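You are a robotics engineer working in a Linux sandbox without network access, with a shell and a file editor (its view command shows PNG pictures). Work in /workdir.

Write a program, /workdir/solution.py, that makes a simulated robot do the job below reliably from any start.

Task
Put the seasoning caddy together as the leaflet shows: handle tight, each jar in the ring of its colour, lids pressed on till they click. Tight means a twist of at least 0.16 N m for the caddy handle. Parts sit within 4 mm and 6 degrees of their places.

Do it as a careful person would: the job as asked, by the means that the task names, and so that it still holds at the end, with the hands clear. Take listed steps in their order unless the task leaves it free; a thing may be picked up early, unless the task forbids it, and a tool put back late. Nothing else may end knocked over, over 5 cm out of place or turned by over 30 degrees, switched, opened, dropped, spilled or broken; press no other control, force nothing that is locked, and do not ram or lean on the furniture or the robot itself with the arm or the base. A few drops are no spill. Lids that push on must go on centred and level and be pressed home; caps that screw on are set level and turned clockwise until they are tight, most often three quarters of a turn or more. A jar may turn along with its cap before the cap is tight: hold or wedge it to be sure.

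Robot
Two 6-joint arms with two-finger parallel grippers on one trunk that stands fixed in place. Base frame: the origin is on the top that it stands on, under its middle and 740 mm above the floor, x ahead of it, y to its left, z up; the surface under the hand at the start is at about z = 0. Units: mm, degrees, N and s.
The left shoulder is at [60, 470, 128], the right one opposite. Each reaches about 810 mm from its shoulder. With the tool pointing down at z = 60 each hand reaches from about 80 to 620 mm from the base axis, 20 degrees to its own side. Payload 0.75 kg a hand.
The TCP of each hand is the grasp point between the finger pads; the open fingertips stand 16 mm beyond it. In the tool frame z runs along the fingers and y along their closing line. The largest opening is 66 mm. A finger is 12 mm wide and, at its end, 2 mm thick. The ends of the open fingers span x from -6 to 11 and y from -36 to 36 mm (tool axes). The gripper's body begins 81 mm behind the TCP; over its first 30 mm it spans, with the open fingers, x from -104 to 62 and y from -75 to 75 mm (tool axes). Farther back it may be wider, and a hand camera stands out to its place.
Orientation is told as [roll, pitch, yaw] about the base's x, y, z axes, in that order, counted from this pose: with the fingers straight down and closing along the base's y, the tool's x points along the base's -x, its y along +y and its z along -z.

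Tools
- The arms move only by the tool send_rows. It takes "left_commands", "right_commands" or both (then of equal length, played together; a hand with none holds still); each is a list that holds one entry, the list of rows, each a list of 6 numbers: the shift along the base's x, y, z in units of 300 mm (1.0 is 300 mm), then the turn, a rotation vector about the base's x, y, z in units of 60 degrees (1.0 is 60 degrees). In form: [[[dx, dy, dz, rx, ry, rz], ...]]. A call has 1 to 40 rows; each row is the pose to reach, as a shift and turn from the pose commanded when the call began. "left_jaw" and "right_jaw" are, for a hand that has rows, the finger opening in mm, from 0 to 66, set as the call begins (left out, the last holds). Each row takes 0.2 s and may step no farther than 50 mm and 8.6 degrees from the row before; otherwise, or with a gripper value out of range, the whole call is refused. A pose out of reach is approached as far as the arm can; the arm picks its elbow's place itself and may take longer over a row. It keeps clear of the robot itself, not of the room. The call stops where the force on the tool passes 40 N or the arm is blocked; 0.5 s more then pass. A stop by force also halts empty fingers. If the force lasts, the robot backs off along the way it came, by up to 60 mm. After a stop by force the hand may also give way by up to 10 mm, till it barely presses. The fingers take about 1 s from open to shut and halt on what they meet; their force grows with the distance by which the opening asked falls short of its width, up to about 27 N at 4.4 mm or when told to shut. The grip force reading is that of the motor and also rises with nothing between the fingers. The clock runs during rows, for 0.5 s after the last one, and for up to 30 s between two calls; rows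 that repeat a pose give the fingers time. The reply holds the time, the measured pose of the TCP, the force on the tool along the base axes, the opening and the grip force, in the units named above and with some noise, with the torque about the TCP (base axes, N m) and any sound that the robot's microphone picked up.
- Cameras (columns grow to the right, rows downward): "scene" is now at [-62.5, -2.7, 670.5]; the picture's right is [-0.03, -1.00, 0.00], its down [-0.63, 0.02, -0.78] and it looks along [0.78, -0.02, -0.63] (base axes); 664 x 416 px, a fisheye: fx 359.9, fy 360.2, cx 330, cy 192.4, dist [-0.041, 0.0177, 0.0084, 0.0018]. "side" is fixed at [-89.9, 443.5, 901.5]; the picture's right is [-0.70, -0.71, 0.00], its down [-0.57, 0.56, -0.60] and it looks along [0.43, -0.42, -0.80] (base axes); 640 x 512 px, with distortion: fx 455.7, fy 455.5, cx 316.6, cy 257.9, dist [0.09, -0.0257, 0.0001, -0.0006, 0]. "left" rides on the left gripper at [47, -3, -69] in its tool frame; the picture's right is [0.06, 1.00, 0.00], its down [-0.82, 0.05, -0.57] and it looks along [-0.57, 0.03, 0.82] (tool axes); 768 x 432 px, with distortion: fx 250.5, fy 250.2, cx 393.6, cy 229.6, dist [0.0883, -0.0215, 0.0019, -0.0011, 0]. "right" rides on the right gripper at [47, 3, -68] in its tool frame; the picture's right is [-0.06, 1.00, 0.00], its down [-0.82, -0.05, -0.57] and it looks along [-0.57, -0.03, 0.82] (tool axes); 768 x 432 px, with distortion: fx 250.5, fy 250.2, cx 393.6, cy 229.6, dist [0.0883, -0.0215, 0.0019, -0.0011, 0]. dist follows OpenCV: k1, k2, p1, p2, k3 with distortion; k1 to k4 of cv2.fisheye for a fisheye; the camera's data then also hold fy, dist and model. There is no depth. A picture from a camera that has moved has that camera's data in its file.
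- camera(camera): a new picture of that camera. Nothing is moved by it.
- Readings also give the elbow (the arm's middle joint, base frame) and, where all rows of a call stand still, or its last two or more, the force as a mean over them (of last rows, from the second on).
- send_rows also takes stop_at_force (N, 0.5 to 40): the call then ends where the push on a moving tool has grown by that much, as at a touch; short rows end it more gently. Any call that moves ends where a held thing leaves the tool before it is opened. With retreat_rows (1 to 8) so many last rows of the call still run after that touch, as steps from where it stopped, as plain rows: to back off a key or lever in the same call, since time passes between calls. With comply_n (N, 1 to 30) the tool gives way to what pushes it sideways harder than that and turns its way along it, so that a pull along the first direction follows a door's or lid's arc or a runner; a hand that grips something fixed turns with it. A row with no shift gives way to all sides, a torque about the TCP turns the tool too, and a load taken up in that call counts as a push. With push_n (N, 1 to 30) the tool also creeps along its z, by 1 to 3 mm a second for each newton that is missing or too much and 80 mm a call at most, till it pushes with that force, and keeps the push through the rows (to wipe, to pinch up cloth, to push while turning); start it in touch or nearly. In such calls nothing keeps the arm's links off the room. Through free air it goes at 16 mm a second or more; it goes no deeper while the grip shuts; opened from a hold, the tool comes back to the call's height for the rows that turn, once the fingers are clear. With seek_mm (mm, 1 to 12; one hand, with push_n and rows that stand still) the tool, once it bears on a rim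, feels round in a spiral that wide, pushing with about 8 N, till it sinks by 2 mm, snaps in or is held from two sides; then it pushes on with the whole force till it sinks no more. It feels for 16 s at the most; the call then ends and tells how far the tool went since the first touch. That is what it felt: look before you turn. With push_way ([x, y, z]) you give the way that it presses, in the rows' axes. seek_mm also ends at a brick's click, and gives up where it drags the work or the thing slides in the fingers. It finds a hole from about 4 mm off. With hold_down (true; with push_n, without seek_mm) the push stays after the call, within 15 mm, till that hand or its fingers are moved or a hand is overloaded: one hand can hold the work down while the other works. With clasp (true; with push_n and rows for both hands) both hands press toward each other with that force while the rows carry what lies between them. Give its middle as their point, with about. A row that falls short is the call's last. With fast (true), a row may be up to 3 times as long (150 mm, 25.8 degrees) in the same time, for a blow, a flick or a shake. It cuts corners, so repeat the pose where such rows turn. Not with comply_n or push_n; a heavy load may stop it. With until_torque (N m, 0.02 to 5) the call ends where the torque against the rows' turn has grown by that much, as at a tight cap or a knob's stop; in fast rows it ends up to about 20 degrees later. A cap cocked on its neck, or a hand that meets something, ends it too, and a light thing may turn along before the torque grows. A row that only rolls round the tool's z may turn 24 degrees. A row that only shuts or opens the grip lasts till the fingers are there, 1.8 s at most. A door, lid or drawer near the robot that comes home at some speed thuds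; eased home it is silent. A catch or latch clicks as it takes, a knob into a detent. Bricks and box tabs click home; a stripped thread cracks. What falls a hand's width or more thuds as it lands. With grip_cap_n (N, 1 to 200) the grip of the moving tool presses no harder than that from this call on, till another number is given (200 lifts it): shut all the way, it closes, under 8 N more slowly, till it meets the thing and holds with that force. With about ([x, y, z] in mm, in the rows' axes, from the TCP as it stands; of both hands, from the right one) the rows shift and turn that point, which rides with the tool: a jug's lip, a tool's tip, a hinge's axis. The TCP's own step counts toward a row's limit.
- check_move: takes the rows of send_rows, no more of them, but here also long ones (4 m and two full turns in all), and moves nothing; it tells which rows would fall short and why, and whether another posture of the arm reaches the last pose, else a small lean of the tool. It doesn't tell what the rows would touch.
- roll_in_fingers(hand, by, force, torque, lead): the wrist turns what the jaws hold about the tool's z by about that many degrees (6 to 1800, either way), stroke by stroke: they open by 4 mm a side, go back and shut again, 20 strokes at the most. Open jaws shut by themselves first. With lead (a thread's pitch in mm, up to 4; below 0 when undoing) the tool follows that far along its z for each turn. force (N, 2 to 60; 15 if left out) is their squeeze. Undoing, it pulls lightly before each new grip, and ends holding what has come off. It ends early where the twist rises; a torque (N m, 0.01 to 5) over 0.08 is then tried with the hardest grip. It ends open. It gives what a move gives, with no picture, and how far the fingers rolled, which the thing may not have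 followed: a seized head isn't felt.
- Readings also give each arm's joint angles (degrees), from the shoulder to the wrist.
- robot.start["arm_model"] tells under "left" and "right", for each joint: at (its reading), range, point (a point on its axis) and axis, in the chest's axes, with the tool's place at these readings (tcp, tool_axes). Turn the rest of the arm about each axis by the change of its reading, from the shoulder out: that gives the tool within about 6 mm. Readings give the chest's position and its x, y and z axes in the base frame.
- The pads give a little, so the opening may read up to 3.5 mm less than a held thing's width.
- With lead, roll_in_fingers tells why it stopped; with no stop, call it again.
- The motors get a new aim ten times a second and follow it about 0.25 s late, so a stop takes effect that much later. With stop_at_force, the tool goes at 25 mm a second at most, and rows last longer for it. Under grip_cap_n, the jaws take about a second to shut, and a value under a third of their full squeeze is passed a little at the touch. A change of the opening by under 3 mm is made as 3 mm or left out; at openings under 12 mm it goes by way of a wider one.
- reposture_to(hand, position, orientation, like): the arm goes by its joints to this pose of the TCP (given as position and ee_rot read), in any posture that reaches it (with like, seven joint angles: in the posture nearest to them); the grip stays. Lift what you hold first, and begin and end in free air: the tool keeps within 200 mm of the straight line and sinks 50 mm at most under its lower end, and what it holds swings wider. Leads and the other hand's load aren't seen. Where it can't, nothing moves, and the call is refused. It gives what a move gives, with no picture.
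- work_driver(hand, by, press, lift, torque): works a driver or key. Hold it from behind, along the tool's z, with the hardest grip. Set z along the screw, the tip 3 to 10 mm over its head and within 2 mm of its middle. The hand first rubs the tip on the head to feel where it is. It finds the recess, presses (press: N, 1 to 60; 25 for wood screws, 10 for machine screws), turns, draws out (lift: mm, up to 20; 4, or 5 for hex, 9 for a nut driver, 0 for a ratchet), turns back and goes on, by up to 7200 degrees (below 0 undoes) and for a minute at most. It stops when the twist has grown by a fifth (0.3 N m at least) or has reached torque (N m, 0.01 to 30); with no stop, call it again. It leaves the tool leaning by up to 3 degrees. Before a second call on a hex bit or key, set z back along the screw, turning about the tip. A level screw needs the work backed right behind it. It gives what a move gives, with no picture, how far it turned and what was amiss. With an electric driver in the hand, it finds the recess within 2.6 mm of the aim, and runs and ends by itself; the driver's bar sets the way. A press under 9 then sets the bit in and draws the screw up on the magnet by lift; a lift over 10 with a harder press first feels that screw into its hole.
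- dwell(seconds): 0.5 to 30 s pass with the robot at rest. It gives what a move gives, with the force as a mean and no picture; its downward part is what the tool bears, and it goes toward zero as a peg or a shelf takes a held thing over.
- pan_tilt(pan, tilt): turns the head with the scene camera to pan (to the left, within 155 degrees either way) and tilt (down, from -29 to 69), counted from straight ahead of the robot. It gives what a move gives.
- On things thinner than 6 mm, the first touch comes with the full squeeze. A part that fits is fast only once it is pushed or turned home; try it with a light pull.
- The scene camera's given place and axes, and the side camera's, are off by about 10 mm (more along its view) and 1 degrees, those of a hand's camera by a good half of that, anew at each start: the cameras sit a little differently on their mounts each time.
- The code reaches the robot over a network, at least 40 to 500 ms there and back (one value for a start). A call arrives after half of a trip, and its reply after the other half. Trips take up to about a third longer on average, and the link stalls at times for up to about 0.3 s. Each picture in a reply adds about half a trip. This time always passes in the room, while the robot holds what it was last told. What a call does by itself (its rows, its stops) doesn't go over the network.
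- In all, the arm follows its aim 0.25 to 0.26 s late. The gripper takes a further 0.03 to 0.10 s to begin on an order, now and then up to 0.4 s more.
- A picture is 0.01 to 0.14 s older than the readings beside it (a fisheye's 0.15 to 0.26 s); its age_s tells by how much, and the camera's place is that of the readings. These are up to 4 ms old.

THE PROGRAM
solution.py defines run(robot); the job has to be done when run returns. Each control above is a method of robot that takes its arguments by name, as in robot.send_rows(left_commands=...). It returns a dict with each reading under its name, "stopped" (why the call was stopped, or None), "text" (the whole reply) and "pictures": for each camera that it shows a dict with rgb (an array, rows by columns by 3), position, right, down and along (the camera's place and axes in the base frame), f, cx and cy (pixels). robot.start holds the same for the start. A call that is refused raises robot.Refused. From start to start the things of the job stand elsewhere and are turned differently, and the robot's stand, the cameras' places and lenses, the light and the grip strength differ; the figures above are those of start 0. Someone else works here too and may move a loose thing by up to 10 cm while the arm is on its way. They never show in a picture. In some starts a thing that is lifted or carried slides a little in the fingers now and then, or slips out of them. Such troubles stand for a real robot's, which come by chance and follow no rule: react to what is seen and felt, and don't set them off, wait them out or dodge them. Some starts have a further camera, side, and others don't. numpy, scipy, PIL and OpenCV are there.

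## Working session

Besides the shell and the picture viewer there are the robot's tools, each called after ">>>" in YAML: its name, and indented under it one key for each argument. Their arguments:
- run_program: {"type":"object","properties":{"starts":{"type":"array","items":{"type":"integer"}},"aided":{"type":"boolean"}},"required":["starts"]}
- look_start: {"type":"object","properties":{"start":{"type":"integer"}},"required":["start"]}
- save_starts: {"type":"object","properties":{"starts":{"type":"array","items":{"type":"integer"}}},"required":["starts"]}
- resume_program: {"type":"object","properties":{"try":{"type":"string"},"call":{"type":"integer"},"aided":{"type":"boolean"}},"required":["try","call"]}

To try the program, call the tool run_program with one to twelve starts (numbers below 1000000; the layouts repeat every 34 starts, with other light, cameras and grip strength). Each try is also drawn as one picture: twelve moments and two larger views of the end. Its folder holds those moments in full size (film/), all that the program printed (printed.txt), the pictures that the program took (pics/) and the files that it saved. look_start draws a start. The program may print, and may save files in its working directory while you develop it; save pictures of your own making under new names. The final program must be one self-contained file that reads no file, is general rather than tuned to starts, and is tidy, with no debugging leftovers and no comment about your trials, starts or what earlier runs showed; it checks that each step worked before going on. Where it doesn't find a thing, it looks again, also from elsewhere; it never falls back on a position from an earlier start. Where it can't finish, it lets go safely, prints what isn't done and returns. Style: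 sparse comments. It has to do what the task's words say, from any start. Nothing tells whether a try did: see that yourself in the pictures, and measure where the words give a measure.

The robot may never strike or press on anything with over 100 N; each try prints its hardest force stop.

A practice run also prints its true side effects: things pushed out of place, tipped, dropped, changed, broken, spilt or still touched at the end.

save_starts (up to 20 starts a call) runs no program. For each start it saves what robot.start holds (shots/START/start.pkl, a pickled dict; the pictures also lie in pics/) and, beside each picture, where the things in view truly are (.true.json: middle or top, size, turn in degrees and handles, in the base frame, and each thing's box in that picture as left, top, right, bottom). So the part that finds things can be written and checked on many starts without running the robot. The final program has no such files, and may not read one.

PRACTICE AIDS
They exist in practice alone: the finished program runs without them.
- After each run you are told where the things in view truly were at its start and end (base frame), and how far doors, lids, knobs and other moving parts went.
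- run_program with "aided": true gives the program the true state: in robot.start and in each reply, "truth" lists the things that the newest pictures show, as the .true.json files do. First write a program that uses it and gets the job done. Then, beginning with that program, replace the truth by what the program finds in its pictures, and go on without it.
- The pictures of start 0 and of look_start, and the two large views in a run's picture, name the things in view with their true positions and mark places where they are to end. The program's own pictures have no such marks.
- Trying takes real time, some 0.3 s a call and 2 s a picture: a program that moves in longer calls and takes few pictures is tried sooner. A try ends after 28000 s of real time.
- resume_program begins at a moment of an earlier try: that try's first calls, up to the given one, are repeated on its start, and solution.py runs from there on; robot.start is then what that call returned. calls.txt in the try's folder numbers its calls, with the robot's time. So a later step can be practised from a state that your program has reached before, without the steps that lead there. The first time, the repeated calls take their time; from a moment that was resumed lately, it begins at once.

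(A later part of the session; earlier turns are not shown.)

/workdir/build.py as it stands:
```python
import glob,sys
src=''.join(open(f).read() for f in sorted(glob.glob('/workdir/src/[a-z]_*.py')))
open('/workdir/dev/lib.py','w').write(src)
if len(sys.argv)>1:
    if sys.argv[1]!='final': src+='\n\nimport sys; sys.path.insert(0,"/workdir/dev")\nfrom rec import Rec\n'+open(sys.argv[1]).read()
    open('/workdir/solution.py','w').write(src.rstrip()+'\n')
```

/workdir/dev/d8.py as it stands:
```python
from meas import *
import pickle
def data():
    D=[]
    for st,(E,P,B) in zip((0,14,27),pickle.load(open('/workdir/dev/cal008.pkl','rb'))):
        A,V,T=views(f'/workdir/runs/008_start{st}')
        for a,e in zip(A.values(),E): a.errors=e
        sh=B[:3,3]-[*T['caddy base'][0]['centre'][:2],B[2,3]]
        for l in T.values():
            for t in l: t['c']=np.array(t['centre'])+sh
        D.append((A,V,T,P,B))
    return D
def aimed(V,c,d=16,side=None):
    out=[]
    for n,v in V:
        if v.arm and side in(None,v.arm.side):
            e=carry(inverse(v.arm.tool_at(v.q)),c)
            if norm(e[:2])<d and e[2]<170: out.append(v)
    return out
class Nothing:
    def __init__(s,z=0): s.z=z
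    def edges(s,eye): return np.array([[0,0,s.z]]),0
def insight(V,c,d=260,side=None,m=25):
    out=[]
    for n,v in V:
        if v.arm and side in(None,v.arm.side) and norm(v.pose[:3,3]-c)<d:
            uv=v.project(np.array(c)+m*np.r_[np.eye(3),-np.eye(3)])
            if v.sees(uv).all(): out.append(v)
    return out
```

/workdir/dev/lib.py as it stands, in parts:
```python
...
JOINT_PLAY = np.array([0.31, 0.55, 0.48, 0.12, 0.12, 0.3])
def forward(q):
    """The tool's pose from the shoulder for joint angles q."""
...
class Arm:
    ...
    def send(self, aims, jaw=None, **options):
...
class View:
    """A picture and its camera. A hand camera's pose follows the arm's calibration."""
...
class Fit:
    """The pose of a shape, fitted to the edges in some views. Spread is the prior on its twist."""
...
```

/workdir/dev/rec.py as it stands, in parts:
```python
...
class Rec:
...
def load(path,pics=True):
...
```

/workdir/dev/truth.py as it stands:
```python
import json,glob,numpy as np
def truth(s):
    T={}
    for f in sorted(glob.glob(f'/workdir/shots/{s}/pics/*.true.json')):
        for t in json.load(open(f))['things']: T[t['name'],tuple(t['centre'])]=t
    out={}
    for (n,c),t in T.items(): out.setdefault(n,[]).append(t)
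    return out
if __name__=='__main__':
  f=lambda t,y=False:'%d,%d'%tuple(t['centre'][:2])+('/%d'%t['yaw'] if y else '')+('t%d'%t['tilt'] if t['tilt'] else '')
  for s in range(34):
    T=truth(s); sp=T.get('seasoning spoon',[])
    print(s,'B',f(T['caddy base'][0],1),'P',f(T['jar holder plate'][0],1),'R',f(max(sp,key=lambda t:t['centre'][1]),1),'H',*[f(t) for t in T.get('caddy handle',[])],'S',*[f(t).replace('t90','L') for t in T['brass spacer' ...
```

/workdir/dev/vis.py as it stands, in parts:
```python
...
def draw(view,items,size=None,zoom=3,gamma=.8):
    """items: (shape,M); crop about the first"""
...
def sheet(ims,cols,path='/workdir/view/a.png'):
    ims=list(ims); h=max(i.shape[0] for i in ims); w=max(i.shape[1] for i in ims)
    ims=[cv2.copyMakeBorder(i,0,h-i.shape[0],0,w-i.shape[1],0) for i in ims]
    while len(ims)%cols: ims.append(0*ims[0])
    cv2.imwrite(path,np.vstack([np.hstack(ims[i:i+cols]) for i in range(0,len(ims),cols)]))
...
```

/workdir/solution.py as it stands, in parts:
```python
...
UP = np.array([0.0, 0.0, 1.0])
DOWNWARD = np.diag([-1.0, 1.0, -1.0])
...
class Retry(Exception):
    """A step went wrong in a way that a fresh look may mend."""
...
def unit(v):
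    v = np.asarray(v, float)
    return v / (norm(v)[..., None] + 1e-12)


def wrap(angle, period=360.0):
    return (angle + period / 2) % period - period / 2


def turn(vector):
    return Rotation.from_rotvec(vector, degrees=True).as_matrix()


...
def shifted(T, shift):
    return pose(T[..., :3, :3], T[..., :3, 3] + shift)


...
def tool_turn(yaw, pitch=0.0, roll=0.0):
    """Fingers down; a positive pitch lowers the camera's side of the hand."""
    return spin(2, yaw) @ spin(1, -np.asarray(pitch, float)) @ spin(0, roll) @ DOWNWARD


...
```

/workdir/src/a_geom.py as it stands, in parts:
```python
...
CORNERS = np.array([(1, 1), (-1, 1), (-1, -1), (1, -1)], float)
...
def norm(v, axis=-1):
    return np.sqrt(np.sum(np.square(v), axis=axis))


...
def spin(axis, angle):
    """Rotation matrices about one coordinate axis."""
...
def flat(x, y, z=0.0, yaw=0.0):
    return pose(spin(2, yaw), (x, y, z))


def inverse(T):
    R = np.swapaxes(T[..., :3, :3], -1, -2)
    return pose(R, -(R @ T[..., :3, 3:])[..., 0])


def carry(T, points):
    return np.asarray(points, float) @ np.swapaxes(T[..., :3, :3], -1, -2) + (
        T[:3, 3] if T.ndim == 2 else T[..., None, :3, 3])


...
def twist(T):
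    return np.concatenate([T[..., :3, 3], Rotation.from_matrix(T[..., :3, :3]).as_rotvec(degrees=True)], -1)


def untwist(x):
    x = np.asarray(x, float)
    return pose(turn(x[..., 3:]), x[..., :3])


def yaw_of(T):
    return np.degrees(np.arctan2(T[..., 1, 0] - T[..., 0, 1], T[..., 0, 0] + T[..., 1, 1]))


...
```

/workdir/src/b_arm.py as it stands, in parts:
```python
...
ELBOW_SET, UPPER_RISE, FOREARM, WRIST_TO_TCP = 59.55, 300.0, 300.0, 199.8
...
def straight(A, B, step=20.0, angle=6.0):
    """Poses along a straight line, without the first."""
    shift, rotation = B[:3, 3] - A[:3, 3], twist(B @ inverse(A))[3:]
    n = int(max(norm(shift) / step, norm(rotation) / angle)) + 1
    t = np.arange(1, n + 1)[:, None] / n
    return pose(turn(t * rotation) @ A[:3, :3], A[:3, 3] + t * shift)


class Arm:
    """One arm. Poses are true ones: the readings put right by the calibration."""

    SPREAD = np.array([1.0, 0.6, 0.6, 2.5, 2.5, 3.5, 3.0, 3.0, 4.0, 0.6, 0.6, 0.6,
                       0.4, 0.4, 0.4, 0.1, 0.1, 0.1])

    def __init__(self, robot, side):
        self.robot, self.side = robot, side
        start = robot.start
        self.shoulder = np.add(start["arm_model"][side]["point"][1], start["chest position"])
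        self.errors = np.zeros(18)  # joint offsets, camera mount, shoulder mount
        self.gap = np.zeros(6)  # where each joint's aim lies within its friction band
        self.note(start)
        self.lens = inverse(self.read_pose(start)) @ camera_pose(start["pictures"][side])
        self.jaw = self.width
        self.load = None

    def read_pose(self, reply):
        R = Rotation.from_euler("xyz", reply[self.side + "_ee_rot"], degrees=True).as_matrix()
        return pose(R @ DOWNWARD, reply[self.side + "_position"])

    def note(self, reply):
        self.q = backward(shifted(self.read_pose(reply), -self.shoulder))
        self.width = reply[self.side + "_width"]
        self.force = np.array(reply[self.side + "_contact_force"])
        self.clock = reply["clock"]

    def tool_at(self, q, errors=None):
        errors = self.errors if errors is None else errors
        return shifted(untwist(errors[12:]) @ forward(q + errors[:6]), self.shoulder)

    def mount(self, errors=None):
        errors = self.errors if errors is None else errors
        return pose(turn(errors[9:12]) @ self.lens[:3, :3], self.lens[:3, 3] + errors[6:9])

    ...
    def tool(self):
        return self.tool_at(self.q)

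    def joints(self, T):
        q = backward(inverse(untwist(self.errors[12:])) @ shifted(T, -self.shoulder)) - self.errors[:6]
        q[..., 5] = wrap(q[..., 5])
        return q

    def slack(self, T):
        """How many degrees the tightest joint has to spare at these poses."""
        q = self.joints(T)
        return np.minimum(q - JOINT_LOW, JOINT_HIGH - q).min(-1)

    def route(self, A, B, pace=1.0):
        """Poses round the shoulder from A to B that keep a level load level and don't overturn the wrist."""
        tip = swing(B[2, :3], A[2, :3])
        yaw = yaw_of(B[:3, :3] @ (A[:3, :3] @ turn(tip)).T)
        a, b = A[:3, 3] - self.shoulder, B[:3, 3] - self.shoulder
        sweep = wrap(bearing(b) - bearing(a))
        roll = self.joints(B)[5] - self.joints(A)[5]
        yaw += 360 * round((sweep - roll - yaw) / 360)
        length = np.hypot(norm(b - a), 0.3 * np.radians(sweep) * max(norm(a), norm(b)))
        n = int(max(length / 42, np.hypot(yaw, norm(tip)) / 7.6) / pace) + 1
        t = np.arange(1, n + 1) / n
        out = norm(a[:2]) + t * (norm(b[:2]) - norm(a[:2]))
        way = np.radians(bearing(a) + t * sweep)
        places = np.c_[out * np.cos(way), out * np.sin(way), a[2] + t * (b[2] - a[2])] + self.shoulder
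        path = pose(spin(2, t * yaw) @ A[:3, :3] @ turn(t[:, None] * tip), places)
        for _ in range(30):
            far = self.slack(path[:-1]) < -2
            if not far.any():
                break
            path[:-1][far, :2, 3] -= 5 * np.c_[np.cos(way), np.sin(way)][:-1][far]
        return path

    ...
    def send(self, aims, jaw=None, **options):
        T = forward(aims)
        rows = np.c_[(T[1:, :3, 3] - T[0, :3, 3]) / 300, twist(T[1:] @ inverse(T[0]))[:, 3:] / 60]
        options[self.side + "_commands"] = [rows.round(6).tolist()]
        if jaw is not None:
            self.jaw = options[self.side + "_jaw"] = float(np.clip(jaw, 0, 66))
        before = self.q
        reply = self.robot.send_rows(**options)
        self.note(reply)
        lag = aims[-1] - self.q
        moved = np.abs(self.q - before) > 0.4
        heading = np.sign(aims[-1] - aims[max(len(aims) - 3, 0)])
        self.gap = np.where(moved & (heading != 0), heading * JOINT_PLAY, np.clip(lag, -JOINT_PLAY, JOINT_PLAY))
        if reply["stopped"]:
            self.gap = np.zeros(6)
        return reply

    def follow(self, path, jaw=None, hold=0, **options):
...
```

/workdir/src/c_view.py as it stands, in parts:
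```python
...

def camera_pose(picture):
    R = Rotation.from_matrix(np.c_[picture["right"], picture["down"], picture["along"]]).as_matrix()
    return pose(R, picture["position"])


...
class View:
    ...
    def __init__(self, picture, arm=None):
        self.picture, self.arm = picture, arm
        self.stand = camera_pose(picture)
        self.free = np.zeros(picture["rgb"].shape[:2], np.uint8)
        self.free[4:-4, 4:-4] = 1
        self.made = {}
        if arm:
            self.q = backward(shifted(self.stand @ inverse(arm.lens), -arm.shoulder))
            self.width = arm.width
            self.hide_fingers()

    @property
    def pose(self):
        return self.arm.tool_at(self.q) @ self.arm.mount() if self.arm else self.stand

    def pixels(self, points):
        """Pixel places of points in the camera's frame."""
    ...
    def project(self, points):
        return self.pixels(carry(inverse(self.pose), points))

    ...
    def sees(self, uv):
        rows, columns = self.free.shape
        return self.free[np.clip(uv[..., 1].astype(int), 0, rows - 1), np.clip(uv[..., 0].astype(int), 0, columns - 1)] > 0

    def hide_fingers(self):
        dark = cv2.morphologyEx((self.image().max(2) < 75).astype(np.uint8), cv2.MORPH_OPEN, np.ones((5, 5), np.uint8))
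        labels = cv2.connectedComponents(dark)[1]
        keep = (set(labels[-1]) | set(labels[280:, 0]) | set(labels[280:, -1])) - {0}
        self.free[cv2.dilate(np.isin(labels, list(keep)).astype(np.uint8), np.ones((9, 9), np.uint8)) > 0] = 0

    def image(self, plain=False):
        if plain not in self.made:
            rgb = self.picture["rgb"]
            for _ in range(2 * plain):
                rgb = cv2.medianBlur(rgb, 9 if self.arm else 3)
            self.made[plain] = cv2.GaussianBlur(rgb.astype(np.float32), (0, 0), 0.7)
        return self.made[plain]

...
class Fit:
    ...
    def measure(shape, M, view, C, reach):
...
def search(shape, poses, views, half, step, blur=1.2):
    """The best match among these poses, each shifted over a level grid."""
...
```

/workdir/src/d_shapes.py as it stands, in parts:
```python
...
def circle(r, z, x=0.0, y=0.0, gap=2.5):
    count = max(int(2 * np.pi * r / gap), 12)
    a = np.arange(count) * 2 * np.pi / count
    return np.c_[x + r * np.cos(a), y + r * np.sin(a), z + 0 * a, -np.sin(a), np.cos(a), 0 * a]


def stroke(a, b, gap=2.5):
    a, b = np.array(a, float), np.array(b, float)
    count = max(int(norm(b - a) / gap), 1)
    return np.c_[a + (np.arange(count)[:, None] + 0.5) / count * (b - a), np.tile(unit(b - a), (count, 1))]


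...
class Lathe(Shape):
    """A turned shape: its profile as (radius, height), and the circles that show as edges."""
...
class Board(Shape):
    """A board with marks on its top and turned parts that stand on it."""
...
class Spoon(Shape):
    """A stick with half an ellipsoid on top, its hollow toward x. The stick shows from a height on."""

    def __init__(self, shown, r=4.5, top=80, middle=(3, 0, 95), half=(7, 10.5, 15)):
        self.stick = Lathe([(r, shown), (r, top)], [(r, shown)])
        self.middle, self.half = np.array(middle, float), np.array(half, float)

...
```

View /workdir/view/a.png

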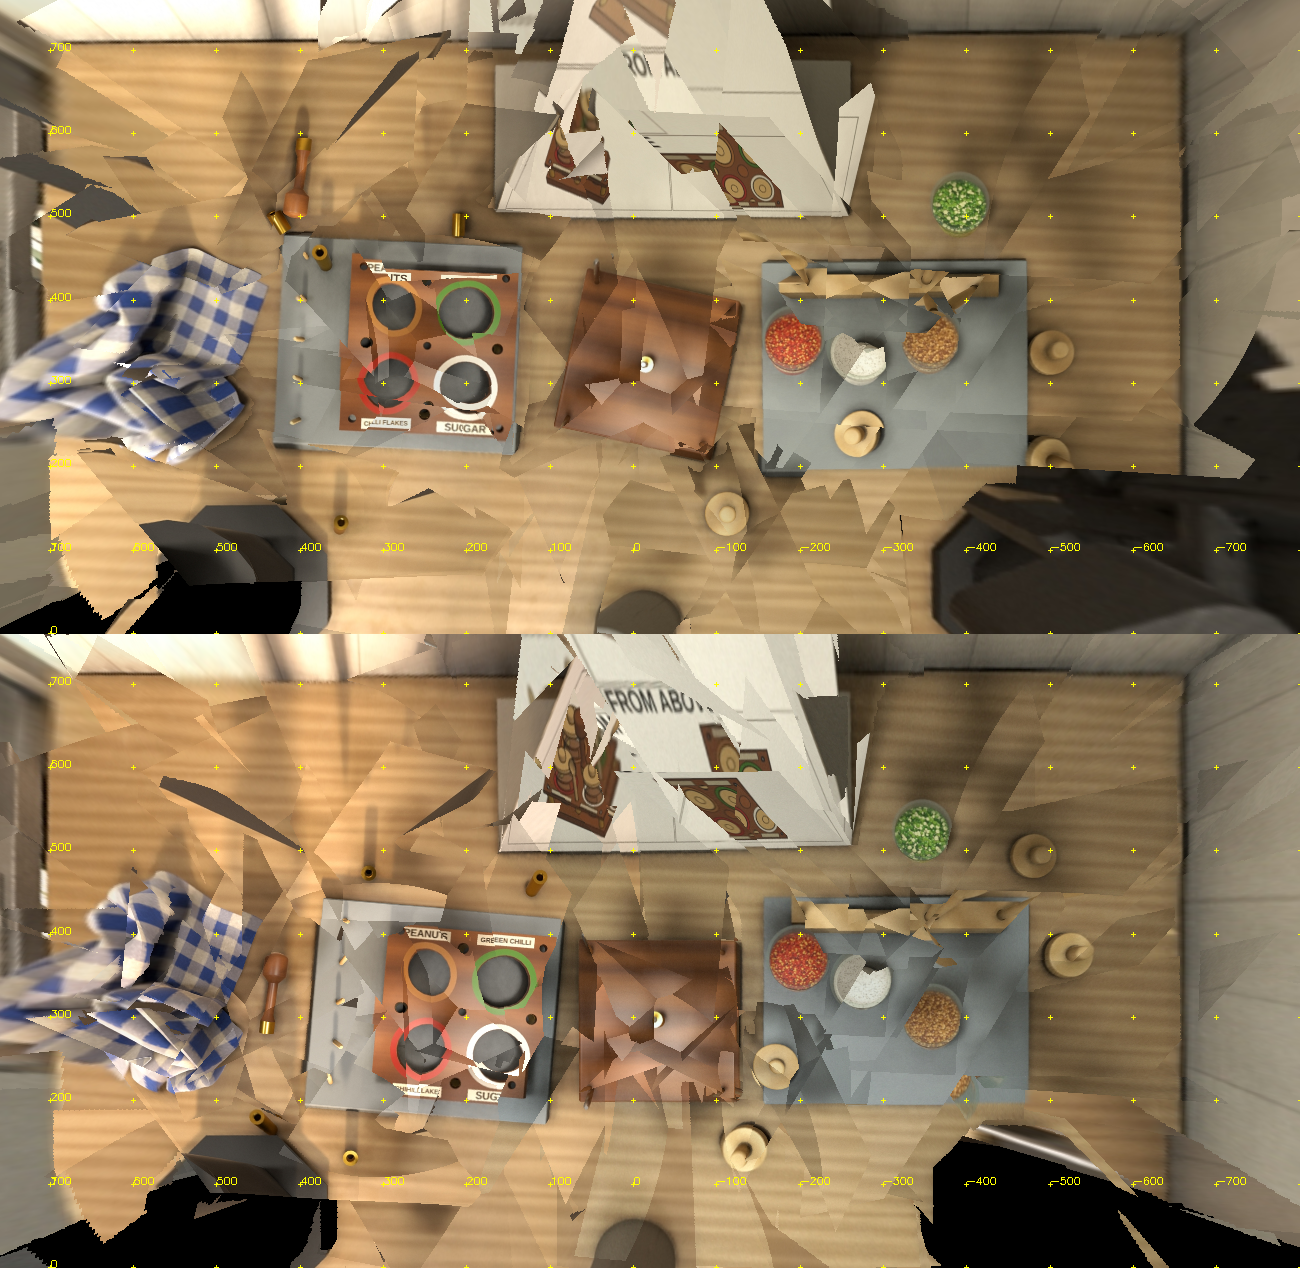

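```bash
cd /workdir
python3 - <<'E'
s=open('src/c_view.py').read()
a=s.index('    def hide_fingers'); b=s.index('    def image(')
s=s[:a]+'''    def hide(self, outline, margin=3):
        """Masks a polygon of pixel places."""
        outline = [np.round(outline).astype(np.int32)]
        cv2.fillPoly(self.free, outline, 0)
        cv2.polylines(self.free, outline, True, 0, 2 * margin)

    def unmask(self):
        self.free = np.zeros(self.picture["rgb"].shape[:2], np.uint8)
        self.free[4:-4, 4:-4] = 1
        if self.arm:
            rim = np.vstack([np.linspace(a, b, 12) for a, b in zip(FINGER_RIM, FINGER_RIM[1:])]) + [0, self.width / 2, 0]
            for side in (1, -1):
                self.hide(self.pixels(carry(inverse(self.arm.mount()), rim * [1, side, 1])))

'''+s[b:]
s=s.replace('''        self.free = np.zeros(picture["rgb"].shape[:2], np.uint8)
        self.free[4:-4, 4:-4] = 1
''','').replace("            self.hide_fingers()\n","        self.unmask()\n")
s=s.replace('''def camera_pose''','''FINGER_RIM = np.array([(-29, 200, -60), (-29, 7.9, -60), (-1.7, 0.3, 16.5), (8.7, 0, 16.5), (20.6, 30, -46), (22.5, 200, -46)])


def camera_pose''')
open('src/c_view.py','w').write(s)
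s=open('src/d_shapes.py').read()
s=s[:s.index('SIDES =')]+'''def block(half_x, half_y, low, high, x=0.0, y=0.0, corner=0.0):
    return x, y, (low + high) / 2, half_x, half_y, (high - low) / 2, corner


def drum(r, low, high, x=0.0, y=0.0):
    return block(r, r, low, high, x, y, r)


class Kind:
    """What a thing looks like and the room it takes."""

    def __init__(self, name, shape, solids):
        self.name, self.shape, self.solids = name, shape, np.array(solids, float)


SIDES = np.array([(1, 0), (0, 1), (-1, 0), (0, -1)], float)
PINS, RINGS, SPOON_HOLES = 80 * CORNERS, 42 * CORNERS, 74 * SIDES
BOARD_TOP, PLATE_TOP, MAT_TOP = 16.0, 50.0, 10.0

BASE = Kind("base", Board(94.3, 0, 15.5, posts=[Lathe([(2.9, 16), (2.9, 45), (2, 48)], [(2.9, 16), (2, 48)], c) for c in PINS]
                          + [Lathe([(7.9, 16), (7.9, 42), (3, 42), (3, 58), (2, 61)], [(7.9, 16), (7.9, 42), (3, 42), (2, 61)])]),
            [block(95, 95, 0, 16), drum(8, 0, 42), drum(3, 0, 62)] + [drum(3, 0, 48, *c) for c in PINS])
PLATE = Kind("plate", Board(93, -8, 0, [circle(r, 0.25, *c, 5) for c in RINGS for r in (27.1, 34)] + [circle(3.9, 0)]
                            + [circle(4.05, 0, *c) for c in PINS] + [circle(5.6, 0, *c) for c in SPOON_HOLES]),
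             [block(93, 93, -8, 0)] + [drum(8, -26, 0, *c) for c in SPOON_HOLES])
SPACER = Kind("spacer", Lathe([(7.9, 0), (7.9, 26)], [(7.9, 0), (7.9, 26), (4.3, 0), (4.3, 26)], gap=1.5), [drum(8, 0, 26)])
HANDLE = Kind("handle", Lathe([(8.9, 0), (8.9, 14), (5.9, 22.5), (5.9, 60.3), (13.7, 68.8), (13.7, 90), (10, 93.3)],
                              [(8.9, 0), (8.9, 14), (13.7, 68.8), (10, 93.3)]),
              [drum(9, 0, 18), drum(6, 0, 70), drum(14, 64, 94)])
JAR = Kind("jar", Lathe([(25.7, 1.5), (25.7, 50)], [(25.7, 1.5), (25.7, 50), (25.9, 66)]), [drum(26.5, 0, 66)])
JAR.shape.speckled = True
LID = Kind("lid", Lathe([(22, 0), (22, 6), (26, 6), (26, 11), (8.8, 11), (8.8, 23.5), (7, 26)], [(26, 6), (26, 11), (8.8, 11), (8.8, 23.5)]),
           [drum(26.5, 0, 12), drum(9, 0, 26)])
SPOON = Kind("spoon", Spoon(27), [drum(4.5, 0, 85), block(4.5, 10.5, 82, 110, corner=4)])
RACK = Kind("rack", Board((14, 125), 10, 37, [circle(5.6, 37, 0, y) for y in (-105, -35, 35, 105)]),
            [block(14, 125, 0, 37), block(125, 158, 0, MAT_TOP, -95)])


'''
s=s.replace("middle=(3, 0, 95), half=(7, 10.5, 15)","middle=(3.6, 0, 96), half=(7, 10.4, 14.1)")
open('src/d_shapes.py','w').write(s)
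s=open('src/b_arm.py').read()
s=s.replace("""[1.0, 0.6, 0.6, 2.5, 2.5, 3.5, 3.0, 3.0, 4.0, 0.6, 0.6, 0.6,
                       0.4, 0.4, 0.4, 0.1, 0.1, 0.1]""","""[0.8, 0.6, 0.6, 2.5, 2.5, 3.5, 5.0, 4.0, 6.0, 0.6, 0.6, 0.6,
                       1.5, 1.5, 0.5, 0.1, 0.1, 0.1]""")
open('src/b_arm.py','w').write(s)
E
cat > src/e_rig.py <<'E'
# ---------------------------------------------------------------- calibration

class Thing:
    def __init__(self, kind, pose, name=None):
        self.kind, self.pose, self.name = kind, pose, name or kind.name
        self.done = False


class Rig:
    """Calibrates the arms on sightings of level things that stand still."""

    FLOOR = np.diag([0.15, 0.15, 0.15, 0.05, 0.05, 0.05]) ** 2

    def __init__(self, arms):
        self.arms, self.marks, self.heights, self.sightings = arms, [], [], {}

    def mark(self, M, height):
        self.marks.append(np.r_[M[:3, 3], yaw_of(M)])
        self.heights.append(height)
        return len(self.marks) - 1

    def place_of(self, mark):
        return flat(*self.marks[mark])

    def add(self, view, mark, fit):
        noise = np.linalg.inv(fit.information + 1e-3 * np.eye(6)) + self.FLOOR
        self.sightings[id(view), mark] = (self.arms.index(view.arm), view.q, mark, inverse(view.pose) @ fit.pose,
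                                          np.linalg.cholesky(np.linalg.inv(noise)).T)

    def solve(self, rounds=2):
        side, q, mark, seen, whiten = (np.array(column) for column in zip(*self.sightings.values()))
        n = len(Arm.SPREAD)

        def misfit(x):
            marks, found = x[2 * n:].reshape(-1, 4), np.zeros_like(seen)
            for i, arm in enumerate(self.arms):
                errors = x[i * n:i * n + n]
                found[side == i] = arm.tool_at(q[side == i], errors) @ arm.mount(errors) @ seen[side == i]
            gap = apart(found, pose(spin(2, marks[mark, 3]), marks[mark, :3]))
            return np.r_[(whiten @ gap[..., None]).ravel(), x[:2 * n] / np.tile(Arm.SPREAD, 2), (marks[:, 2] - self.heights) / 0.3]

        x = np.concatenate([arm.errors for arm in self.arms] + self.marks)
        for _ in range(rounds):
            miss = misfit(x)
            J = np.stack([misfit(x + 0.01 * e) - miss for e in np.eye(len(x))], 1) / 0.01
            weight = np.ones(len(miss))
            for _ in range(10):
                step = -np.linalg.solve(J.T @ (J * weight[:, None]) + 1e-4 * np.eye(len(x)), J.T @ (weight * miss))
                self.strain = np.sum((miss + J @ step)[:6 * len(q)].reshape(-1, 6) ** 2, 1)
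                weight[:6 * len(q)] = np.repeat(1 / (1 + self.strain / 15), 6)
            x = x + step
        self.arms[0].errors, self.arms[1].errors, self.marks = x[:n], x[n:2 * n], list(x[2 * n:].reshape(-1, 4))


E
cat > src/f_room.py <<'E'
# ---------------------------------------------------------------- room to move

FINGER_BALLS = np.array([(x, y, z, r) for z, y, r, xs in (
    (15.2, 1.3, 1.3, (-0.5, 3.5, 7.5)), (9, 2.7, 2.2, (-2, 3, 8)), (2, 4.5, 3.3, (-3.5, 2.5, 8.5)), (-8, 7.5, 5, (-5.5, 1.5, 8.5)),
    (-20, 11, 8, (-8, 0, 9)), (-35, 15, 12, (-11, 9)), (-52, 19, 16, (-13, 9)), (-70, 23, 20, (-13, 13))) for x in xs])
BODY_BALLS = np.array([(x, y, -98, 21) for x in (-14, 14) for y in (-60, -36, -12, 12, 36, 60)]
                      + [(-82, 0, -120, 36), (-45, 0, -130, 24), (51, 0, -77, 19), (0, 0, -135, 38), (0, 0, -170, 38), (0, 0, -200, 40)])


def hand_balls(width):
    finger = FINGER_BALLS + [0, width / 2, 0, 0]
    return np.vstack([finger, finger * [1, -1, 1, 1], BODY_BALLS])


def gaps(things, centres, most=40.0):
    """The distance of each point from the nearest thing or the table, up to a limit."""
    least = np.minimum(centres[..., 2], most)
    for thing in things:
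        solids = thing.kind.solids
        local = carry(inverse(thing.pose), centres)
        low, high = (solids[:, :3] - solids[:, 3:6]).min(0), (solids[:, :3] + solids[:, 3:6]).max(0)
        near = ((local > low - most) & (local < high + most)).all(-1)
        if near.any():
            corner = solids[:, 6]
            d = np.abs(local[near][:, None] - solids[:, :3]) - solids[:, 3:6]
            d = np.stack([box_distance(d[..., :2] + corner[:, None]) - corner, d[..., 2]], -1)
            least[near] = np.minimum(least[near], box_distance(d).min(-1))
    return least


def box_distance(d):
    return norm(np.maximum(d, 0)) + np.minimum(d.max(-1), 0)


def clearance(arm, T, width, things, load=None):
    """How far the hand, forearm and load stay from the things at each pose, up to 25 mm."""
    balls = hand_balls(width) if load is None else np.vstack([hand_balls(width), load])
    q = arm.joints(T)
    fore = (spin(2, q[:, 0]) @ spin(1, q[:, 1] + np.maximum(q[:, 2], 12)))[:, None, :, 2]
    forearm = carry(T, [(0, 0, -WRIST_TO_TCP)]) - fore * np.array([45, 90, 135, 180])[:, None]
    centres = np.concatenate([carry(T, balls[:, :3]), forearm], 1)
    return np.minimum((gaps(things, centres, 65.0) - np.r_[balls[:, 3], [40] * 4]).min(1), 25)


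E
python3 - <<'E'
s=open('/workdir/src/a_geom.py').read()
s=s.replace('''def untwist(x):''','''def apart(A, B):
    """The shift and the rotation vector that take pose B to A."""
    return np.concatenate([A[..., :3, 3] - B[..., :3, 3], twist(A @ inverse(B))[..., 3:]], -1)


def untwist(x):''')
open('/workdir/src/a_geom.py','w').write(s)
E
cd /workdir; python3 build.py; cat > dev/t17.py <<'E'
from d8 import *
from scipy.optimize import least_squares
D=data(); A,V,T,P,B=D[0]
ims=[]
for n,v in V[-10:]:
    L=load('runs/008_start0',False); A['right'].note([e for e in L if e[0]<n and e[1]=='send_rows'][-1][3]); Tt=A['right'].tool
    if not v.arm: continue
    b=hand_balls(66); Pc=carry(inverse(v.pose)@Tt,b[:,:3]); uv=v.pixels(Pc)
    im=cv2.resize((255*(v.picture['rgb'][...,::-1]/255.)**.5).astype(np.uint8),None,fx=1.5,fy=1.5)
    for p,r,z in zip(uv,b[:,3],Pc[:,2]): cv2.circle(im,tuple((p*1.5).astype(int).tolist()),int(r*375/z),(0,0,255),1,cv2.LINE_AA)
    ims.append(im[:360,350:800])
# leaflet
class Sheet(Shape):
    def __init__(s,w=210,h=297,lean=30,z=2):
        u=np.array([np.sin(np.radians(lean)),0,np.cos(np.radians(lean))])*h; c=[np.array([0,-w,z]),np.array([0,w,z])]; c+=[c[1]+u,c[0]+u]
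        s.L=np.vstack([stroke(c[i],c[i-1],8) for i in range(4)])
    def lines(s,eye): return s.L
    def covers(s,p): return np.zeros(p.shape[:-1],bool)
G=[]
for A,V,T,P,B in D:
    vs=[v for n,v in V if v.arm and v.sees(v.project(np.array([[520,y,30] for y in(-250,-50,150)]+[[600,y,200] for y in(-250,-50,150)]))).sum()>=3]
    best=max((search(Sheet(lean=l),[flat(505,-50,0,a) for a in(-2,0,2)],vs[::3],15,3,2)+(l,) for l in range(14,42,3)),key=lambda r:r[0]); print(len(vs),best[0],best[1][:3,3],best[2]); G.append([best[1],vs])
par=dict(w=210,h=297,lean=best[2],z=2)
par,posed=measure(Sheet,par,list(par),G,[5,5,.01,.01,.01,2],(1,1,.3,.1,.1,.1),reaches=(10,8,8,6,6,4,3,3,2),psd=10); print([(g[0][:2,3],yaw_of(g[0])) for g in G])
sheet(ims[:3]+[ims[4]]+[cv2.resize(draw(v,[(Sheet(**par),posed(0,v))],zoom=1),(450,253)) for v in G[0][1][2::4][:2]],3)
E
python3 dev/t17.py
```

```text
8 0.7991614789962768 [505. -47.   0.] 29
6 0.6591046696425061 [505. -53.   0.] 29
7 0.7549221205994714 [520. -62.   0.] 29
w=210.81(0.16) h=297.70(10.00) lean=29.90(0.05) z=5.83(0.14) share 0.947 21
[(array([504.22, -45.68]), np.float64(-0.3777926822312397)), (array([506.16, -49.34]), np.float64(0.7997776663661383)), (array([518.46, -61.32]), np.float64(-2.1620525424012818))]
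```

View /workdir/view/a.png

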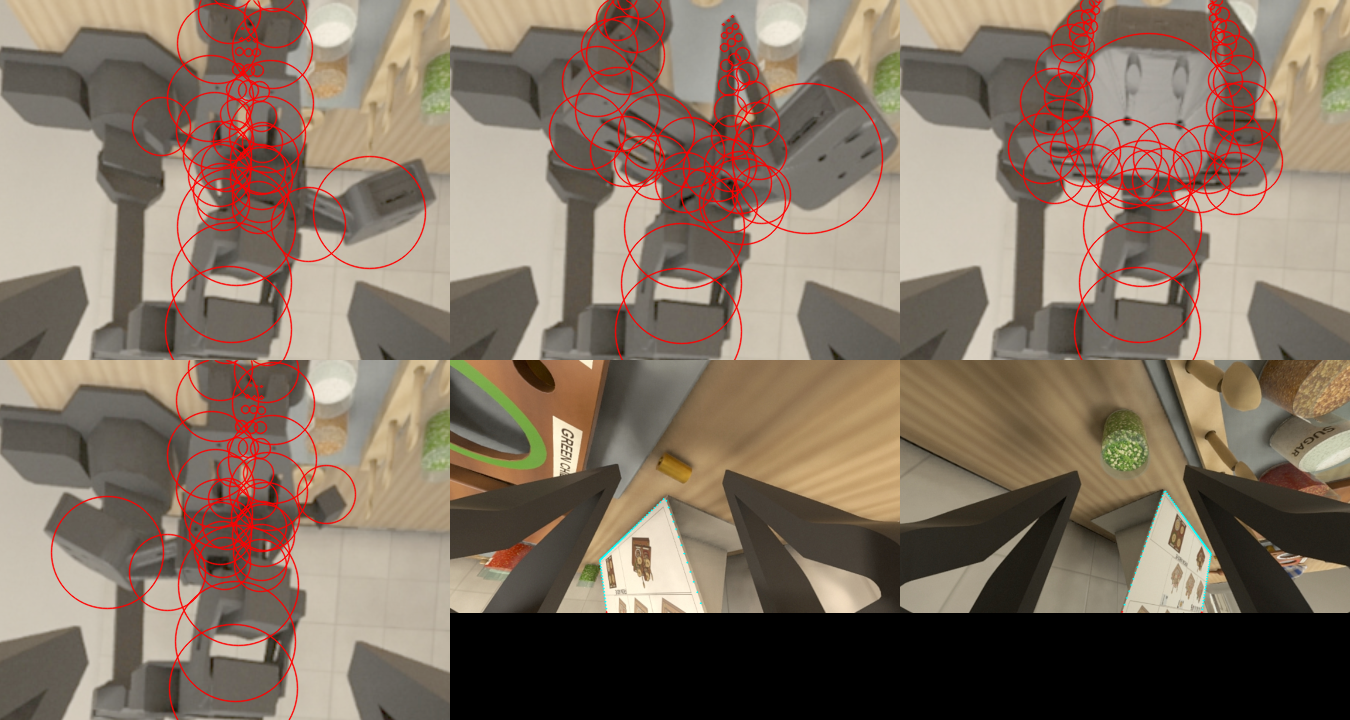

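```bash
cd /workdir && sed -i 's/(-82, 0, -120, 36)/(-84, 0, -115, 38)/; s/(51, 0, -77, 19)/(52, 0, -78, 17)/' src/f_room.py && python3 - <<'E'
s=open('/workdir/src/d_shapes.py').read()
s=s.rstrip()+'''
LEAFLET = Kind("leaflet", Board((148.5, 210.7), -0.5, 0), [block(151, 213, -120, 0)])
LEAFLET_LEAN = flat(0, 0, 6) @ pose(spin(1, -60)) @ flat(148.5, 0)
WALLS = Kind("walls", None, [block(100, 2000, 0, 2000, 305), block(2000, 100, 0, 2000, y=-710)])
TRUNK = Kind("trunk", None, [drum(55, 0, 45), drum(45, 0, 300, -10), drum(90, 250, 800, -60)])
ARM_FOOT = Kind("arm's foot", None, [drum(112, 0, 22), drum(80, 0, 170)])


'''
open('/workdir/src/d_shapes.py','w').write(s)
E
cat > src/g_cell.py <<'E'
# ---------------------------------------------------------------- moving about and looking

class Cell:
    """The arms and the things around them."""

    def __init__(self, robot):
        self.robot = robot
        self.arms = [Arm(robot, "left"), Arm(robot, "right")]
        self.rig = Rig(self.arms)
        self.things = [Thing(TRUNK, np.eye(4))] + [Thing(ARM_FOOT, flat(*arm.shoulder[:2])) for arm in self.arms]
        self.ceiling = 175.0  # the hands keep above this until the table has been surveyed

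    def room(self, arm, T, width=None, without=(), load=None):
        things = [thing for thing in self.things if thing not in without]
        return clearance(arm, T, arm.width if width is None else width, things, load)

    def travel(self, arm, goal, jaw=None, **options):
        """Takes the hand over whatever is in the way to a pose."""
        other = self.arms[arm is self.arms[0]]
        if not other.parked:
            self.park(other)
        arm.parked = False
        here, width = arm.tool, max(arm.width, jaw or 0)
        load = arm.load_balls()
        ends = self.room(arm, np.array([here, goal]), width, load=load)
        best = (-np.inf, None)
        for height in sorted({max(here[2, 3], goal[2, 3]) + rise for rise in (0, 25, 50, 80, 120, 160)}):
            for pull in (0, 70):
                up, over = (arm.within_reach(shifted(T, (max(height, self.ceiling) - T[2, 3]) * UP), pull) for T in (here, goal))
                legs = [straight(here, up, 25), arm.route(up, over), straight(over, goal, 25)]
                path = np.concatenate([[here]] + legs)
                if arm.slack(path[1:-1]).min() < -3:
                    continue
                path = np.concatenate([straight(A, B, 12) for A, B in zip(path, path[1:])])
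                wanted = [np.minimum(end, 10) - 2.5 + 0.2 * norm(path[:, :2, 3] - T[:2, 3]) + 0.2 * norm(apart(path, T)[:, 3:])
                          for end, T in zip(ends, (here, goal))]
                margin = (self.room(arm, path, width, load=load) - np.minimum(np.minimum(*wanted), 18)).min()
                if margin > best[0]:
                    best = (margin, legs)
                if margin >= 0:
                    break
            if best[0] >= 0:
                break
        if best[0] < -8:
            raise Retry("no free way for the hand")
        reply = arm.follow(np.concatenate([part for leg in best[1] for part in (leg, leg[-1:][:len(leg) > 1])]), jaw, **options)
        if reply["stopped"]:
            raise Retry("the hand was stopped on its way: " + reply["stopped"])

    def park(self, arm):
        other = self.arms[arm is self.arms[0]]
        other.parked, was = True, other.parked
        rest = arm.shoulder * [0, 0.85, 0] + [290, 0, 250]
        options = pose(tool_turn(np.arange(-180, 180, 20)), rest)
        fit = (arm.slack(options) > 0) & (self.room(arm, options, 66) > 20)
        self.travel(arm, options[np.argmin(np.abs(arm.joints(options)[:, 5] - np.clip(arm.q[5], -60, 60)) + 1000 * ~fit)])
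        arm.parked, other.parked = True, was

    def shoot(self, arm):
        return View(self.robot.camera(camera=arm.side)["pictures"][arm.side], arm)

    def vantages(self, arm, target, distance, pitches=(-30, -10, 10, 30), rolls=(0,), yaws=range(-180, 180, 15)):
        """Free poses from which the camera has the target above the fingers."""
        R = tool_turn(*np.array(list(itertools.product(yaws, pitches, rolls)), float).T)
        T = pose(R, target - R @ carry(arm.mount(), distance * unit([0, -0.5, 1])))
        T = T[(arm.slack(T) > 3) & (T[:, 2, 3] > self.ceiling)]
        return T[self.room(arm, T, 66) > 15] if len(T) else T


E
python3 - <<'E'
s=open('/workdir/src/b_arm.py').read()
s=s.replace('''        self.load = None
''','''        self.load = None
        self.parked = False
''')
s=s.replace('''    def route(self, A, B, pace=1.0):''','''    def load_balls(self):
        return None

    def within_reach(self, T, pull=0.0):
        """The pose, drawn toward the middle of the arm's range as far as needed, and then some."""
        out = (T[:3, 3] - self.shoulder) * [1, 1, 0]
        options = shifted(T, np.arange(0, 200, 5)[:, None] * unit(out) * np.sign(350 - norm(out)))
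        return options[min(np.argmax(self.slack(options) > -1) + int(pull / 5), 39)]

    def route(self, A, B, pace=1.0):''')
open('/workdir/src/b_arm.py','w').write(s)
E
cat > dev/x2.py <<'E'
def spread_out(arm,T,n):
    q=arm.joints(T)[:,3:]*[1,1,.25]; pick=[np.argmax(norm(q-q.mean(0)))]
    while len(pick)<min(n,len(T)): pick.append(np.argmax(norm(q[:,None]-q[pick]).min(1)))
    pick.sort(key=lambda i:q[i,2]*(1 if arm.q[5]<0 else -1)); return T[pick]
def run(robot):
    import time
    robot=Rec(robot); out=open('out.txt','w'); C=Cell(robot); L,R=C.arms
    say=lambda *a:print(*a,file=out,flush=True)
    T={}
    for t in robot.start['truth']: T.setdefault(t['name'],[]).append(t)
    b=T['caddy base'][0]; p=T['jar holder plate'][0]; y0=round((np.mean([t['centre'][1] for t in T['seasoning spoon']])+285+30)/50)*50-30
    C.things+=[Thing(LEAFLET,flat(495,y0-20)@LEAFLET_LEAN),Thing(WALLS,flat(505,y0-20))]
    C.park(R); C.park(L)
    robot.pan_tilt(pan=0,tilt=58); robot.dwell(seconds=.5); robot.camera(camera='scene')
    marks={'plate':(PLATE,C.rig.mark(flat(*p['centre'][:2],36,p['yaw']),36)),'base':(BASE,C.rig.mark(flat(*b['centre'][:2],0,b['yaw']),0))}
    C.ceiling=150
    for arm,name,n in ((L,'plate',6),(L,'base',2),(R,'base',5),(R,'plate',2)):
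        kind,k=marks[name]
        V=np.concatenate([C.vantages(arm,C.rig.place_of(k)[:3,3],d,(-30,-10,10,25),(-18,0,18)) for d in (240,290)])
        say(arm.side,name,len(V),arm.clock)
        if not len(V): V=np.concatenate([C.vantages(arm,C.rig.place_of(k)[:3,3],d,(20,35),(-35,-18,0,18,35)) for d in (300,380)])
        if not len(V): continue
        for G in spread_out(arm,V,n):
            try: C.travel(arm,G)
            except Retry as e: say(e); continue
            v=C.shoot(arm); t=time.time()
            s,M=search(kind.shape,[C.rig.place_of(k)@flat(0,0,dz,a) for a in range(-8,9,4) for dz in(-10,0,10)],[v],30,2.5,2)
            f=Fit(kind.shape,M,[v],[20,20,20,5,5,5],(9,7,5,3,2,1.5))
            if f.share>.45: C.rig.add(v,k,f); C.rig.solve()
            say('  ',round(s,2),round(f.share,2),f.count,C.rig.strain.round(0) if C.rig.sightings else '',round(time.time()-t,2))
    say(L.errors.round(2),R.errors.round(2),C.rig.marks,R.clock)
    for arm,ys in ((R,(-20,-250,-470)),(L,(20,250,470))):
        for i,y in enumerate(ys):
            for x in (160,330,500)[::(-1)**i]:
                tg=np.array([x,y0+y,0]); V=np.concatenate([C.vantages(arm,tg,d,(-40,-25,-10,5,20,35),(-20,0,20)) for d in (270,)])
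                if not len(V): say('none',tg); continue
                eye=(V@arm.mount())[:,:3,3]; cost=norm(eye[:,:2]-tg[:2])/3+abs(wrap(yaw_of(V@pose(DOWNWARD)),180))*.5+abs(arm.joints(V)[:,5]-arm.q[5])*.15
                try: C.travel(arm,V[cost.argmin()])
                except Retry as e: say(e); continue
                C.shoot(arm); say(tg,cost.min().round(),(arm.tool[:3,3]-V[cost.argmin(),:3,3]).round(),arm.clock)
    C.park(L); robot.camera(camera='scene')
E
python3 build.py dev/x2.py; cat > dev/dry.py <<'E'
"""kinematic dry run without pictures: python3 dev/dry.py start"""
import sys,pickle,os,numpy as np,json,glob
sys.path[:0]=['/workdir','/workdir/dev']
import solution as S
from scipy.spatial.transform import Rotation
from truth import truth
class Dry:
    class Refused(Exception): pass
    def __init__(s,n):
        s.start=pickle.load(open(f'/workdir/shots/{n}/start.pkl','rb')); s.start['truth']=[t for l in truth(n).values() for t in l]
        s.A={h:S.Arm(s,h) for h in('left','right')}; s.T={h:a.read_pose(s.start) for h,a in s.A.items()}; s.t=0; s.w={'left':66,'right':66}
    def reply(s):
        r={'stopped':None,'text':'','clock':s.t,'pictures':{}}
        for h,T in s.T.items():
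            r[h+'_position']=T[:3,3]; r[h+'_ee_rot']=Rotation.from_matrix(T[:3,:3]@S.DOWNWARD).as_euler('xyz',degrees=True); r[h+'_width']=s.w[h]; r[h+'_contact_force']=[0,0,0]
        return r
    def send_rows(s,**k):
        for h in s.T:
            if h+'_commands' in k:
                R=np.array(k[h+'_commands'][0]); assert len(R)<=40; d=np.diff(np.vstack([0*R[0],R]),axis=0); assert S.norm(d[:,:3]).max()*300<=50
                M=Rotation.from_rotvec(np.vstack([0*R[0,3:],R[:,3:]])*60,degrees=True); assert np.degrees((M[1:]*M[:-1].inv()).magnitude()).max()<=8.6
                s.T[h]=S.pose(S.turn(R[-1,3:]*60)@s.T[h][:3,:3],s.T[h][:3,3]+R[-1,:3]*300); s.t+=.2*len(R)+.8; s.w[h]=k.get(h+'_jaw',s.w[h])
        return s.reply()
    def camera(s,camera):
        p=dict(s.start['pictures'][camera])
        if camera in s.T:
            C=s.T[camera]@s.A[camera].lens; p.update(position=C[:3,3],right=C[:3,0],down=C[:3,1],along=C[:3,2])
        return {'pictures':{camera:p}}
    def __getattr__(s,n): return lambda **k:s.reply()
if __name__=='__main__':
    os.makedirs('/tmp/dry',exist_ok=True); os.chdir('/tmp/dry'); S.run(Dry(int(sys.argv[1]))); print(open('out.txt').read())
E
time python3 dev/dry.py 31 | cut -c1-150
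```

```text
left plate 244 5.4
   0.22 0.15 469  0.09
   0.2 0.13 429  0.09
   0.17 0.14 422  0.09
   0.2 0.13 446  0.08
   0.17 0.13 541  0.09
   0.21 0.15 469  0.1
left base 19 34.800000000000004
   0.3 0.24 279  0.13
   0.26 0.22 289  0.12
right base 403 2.8
   0.18 0.24 333  0.12
   0.18 0.26 300  0.13
   0.16 0.25 332  0.13
   0.22 0.23 345  0.13
   0.17 0.21 319  0.14
right plate 227 80.2
   0.15 0.19 486  0.12
   0.16 0.17 575  0.1
[0. 0. 0. 0. 0. 0. 0. 0. 0. 0. 0. 0. 0. 0. 0. 0. 0. 0.] [0. 0. 0. 0. 0. 0. 0. 0. 0. 0. 0. 0. 0. 0. 0. 0. 0. 0.] [array([309.,   6.,  36., -91.]), arra
[ 160 -250    0] 19.0 [ 3. -2. -7.] 99.6
[ 330 -250    0] 5.0 [ 5. -1.  3.] 102.0
[ 500 -250    0] 22.0 [ 6. -2.  3.] 104.0
[ 500 -480    0] 12.0 [4. 2. 2.] 107.8
[ 330 -480    0] 5.0 [-2. -2. -3.] 110.2
[ 160 -480    0] 3.0 [-2. -3.  4.] 112.4
[ 160 -700    0] 10.0 [-2. -1. -1.] 115.0
[ 330 -700    0] 5.0 [ 3. -0.  3.] 117.4
[ 500 -700    0] 22.0 [3. 0. 3.] 119.4
[ 160 -210    0] 58.0 [-5. -1. -6.] 129.0
[ 330 -210    0] 46.0 [-2. -0. 12.] 131.4
[ 500 -210    0] 99.0 [-4. -2.  0.] 137.6
[500  20   0] 37.0 [-1.  1. -1.] 140.6
[330  20   0] 25.0 [-4. -4. -6.] 143.2
[160  20   0] 5.0 [-4.  1.  2.] 145.6
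[160 240   0] 5.0 [-1.  2. -5.] 148.2
[330 240   0] 5.0 [ 3. -1.  3.] 150.6
[500 240   0] 22.0 [4. 0. 3.] 152.6

real	0m3.126s
user	0m3.068s
sys	0m0.213s
```

```bash
cd /workdir && cat >> dev/x2.py <<'E'
    rng=np.random.default_rng(0); import pickle
    if b['centre'][:2]==[329,-18]:
        res=[]
        while len(res)<400:
            r=rng.uniform(100,240); a=np.radians(rng.uniform(-120,20)); u=np.array([np.cos(a),np.sin(a),0])
            G=pose(tool_turn(rng.uniform(-180,180),rng.uniform(-35,35),rng.uniform(-15,15)),L.shoulder*[1,1,0]+r*u+[0,0,rng.uniform(20,130)])
            U=shifted(G,u*120+[0,0,80])
            if min(L.slack(G),L.slack(U))<0: continue
            P=forward(L.q); Q=forward(L.joints(np.array([U,G])))
            rows=np.c_[(Q[:,:3,3]-P[:3,3])/300,twist(Q@inverse(P))[:,3:]/60]
            try: t=robot.check_move(left_commands=[rows.tolist()])['text']
            except robot.Refused as e: t='REFUSED '+str(e)
            res.append((G,L.joints(G),t))
        pickle.dump(res,open('check.pkl','wb'))
    if b['centre'][:2] in([313,-115],[259,-134]):
        arm=R if b['centre'][0]==313 else L; sg=np.sign(arm.shoulder[1]); res=[]
        for loc in ((300,250),(350,30),(200,100),(420,350)):
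            for rep in range(5):
                G=pose(tool_turn(rng.uniform(-60,60)),np.array([loc[0],loc[1]*sg,170])+rng.normal(size=3)*10); C.travel(arm,shifted(G,[0,0,15]))
                qg=arm.joints(G); D=arm.joints(shifted(G,[0,0,6]))-qg; D[[0,3,5]]=[.15,.3,.6]; D=np.where(abs(D)<.15,np.sign(D)*.15,D); w=np.sign(D)*JOINT_PLAY
                aim=arm.q+arm.gap; bias=np.zeros(6); E=[]
                for it in range(3):
                    o=qg+D+w+bias; i=qg-w+bias
                    arm.send(np.array([aim,o,o,(o+i)/2,i,i,i])); aim=i; E.append(qg-arm.q); bias=bias+qg-arm.q
                    say(loc,it,(carry(arm.tool,[0,0,15])-carry(G,[0,0,15])).round(2),E[-1].round(2))
                q0=arm.q; H=arm.tool; dq=arm.joints(shifted(H,[0,0,-10]))-q0
                arm.send(aim+np.array([0,.25,.5,.75,1,1])[:,None]*dq); aim=aim+dq
                say('   down',(carry(arm.tool,[0,0,15])-carry(H,[0,0,15])).round(2),(arm.q-q0-dq).round(2))
                for wig in (0,1.5):
                    S=[]
                    for k in range(5):
                        q0=arm.q; d=np.array([0,0,0,-.08,-.08*np.sign(D[4]),0]); x=np.array([0,0,0,0,0,wig])
                        arm.send(np.array([aim,aim+d+x,aim+d,aim+d])); aim=aim+d; S.append((arm.q-q0)[3:5]*[-1,-np.sign(D[4])])
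                    say('   steps',wig,np.array(S).T.round(2).tolist())
                arm.gap=-w
E
python3 build.py dev/x2.py; python3 dev/dry.py 1 | tail -3; python3 dev/dry.py 0 | tail -1
```

```text
   steps 0 [[0.08, 0.08, 0.08, 0.08, 0.08], [0.08, 0.08, 0.08, 0.08, 0.08]]
   steps 1.5 [[0.08, 0.08, 0.08, 0.08, 0.08], [0.08, 0.08, 0.08, 0.08, 0.08]]
```

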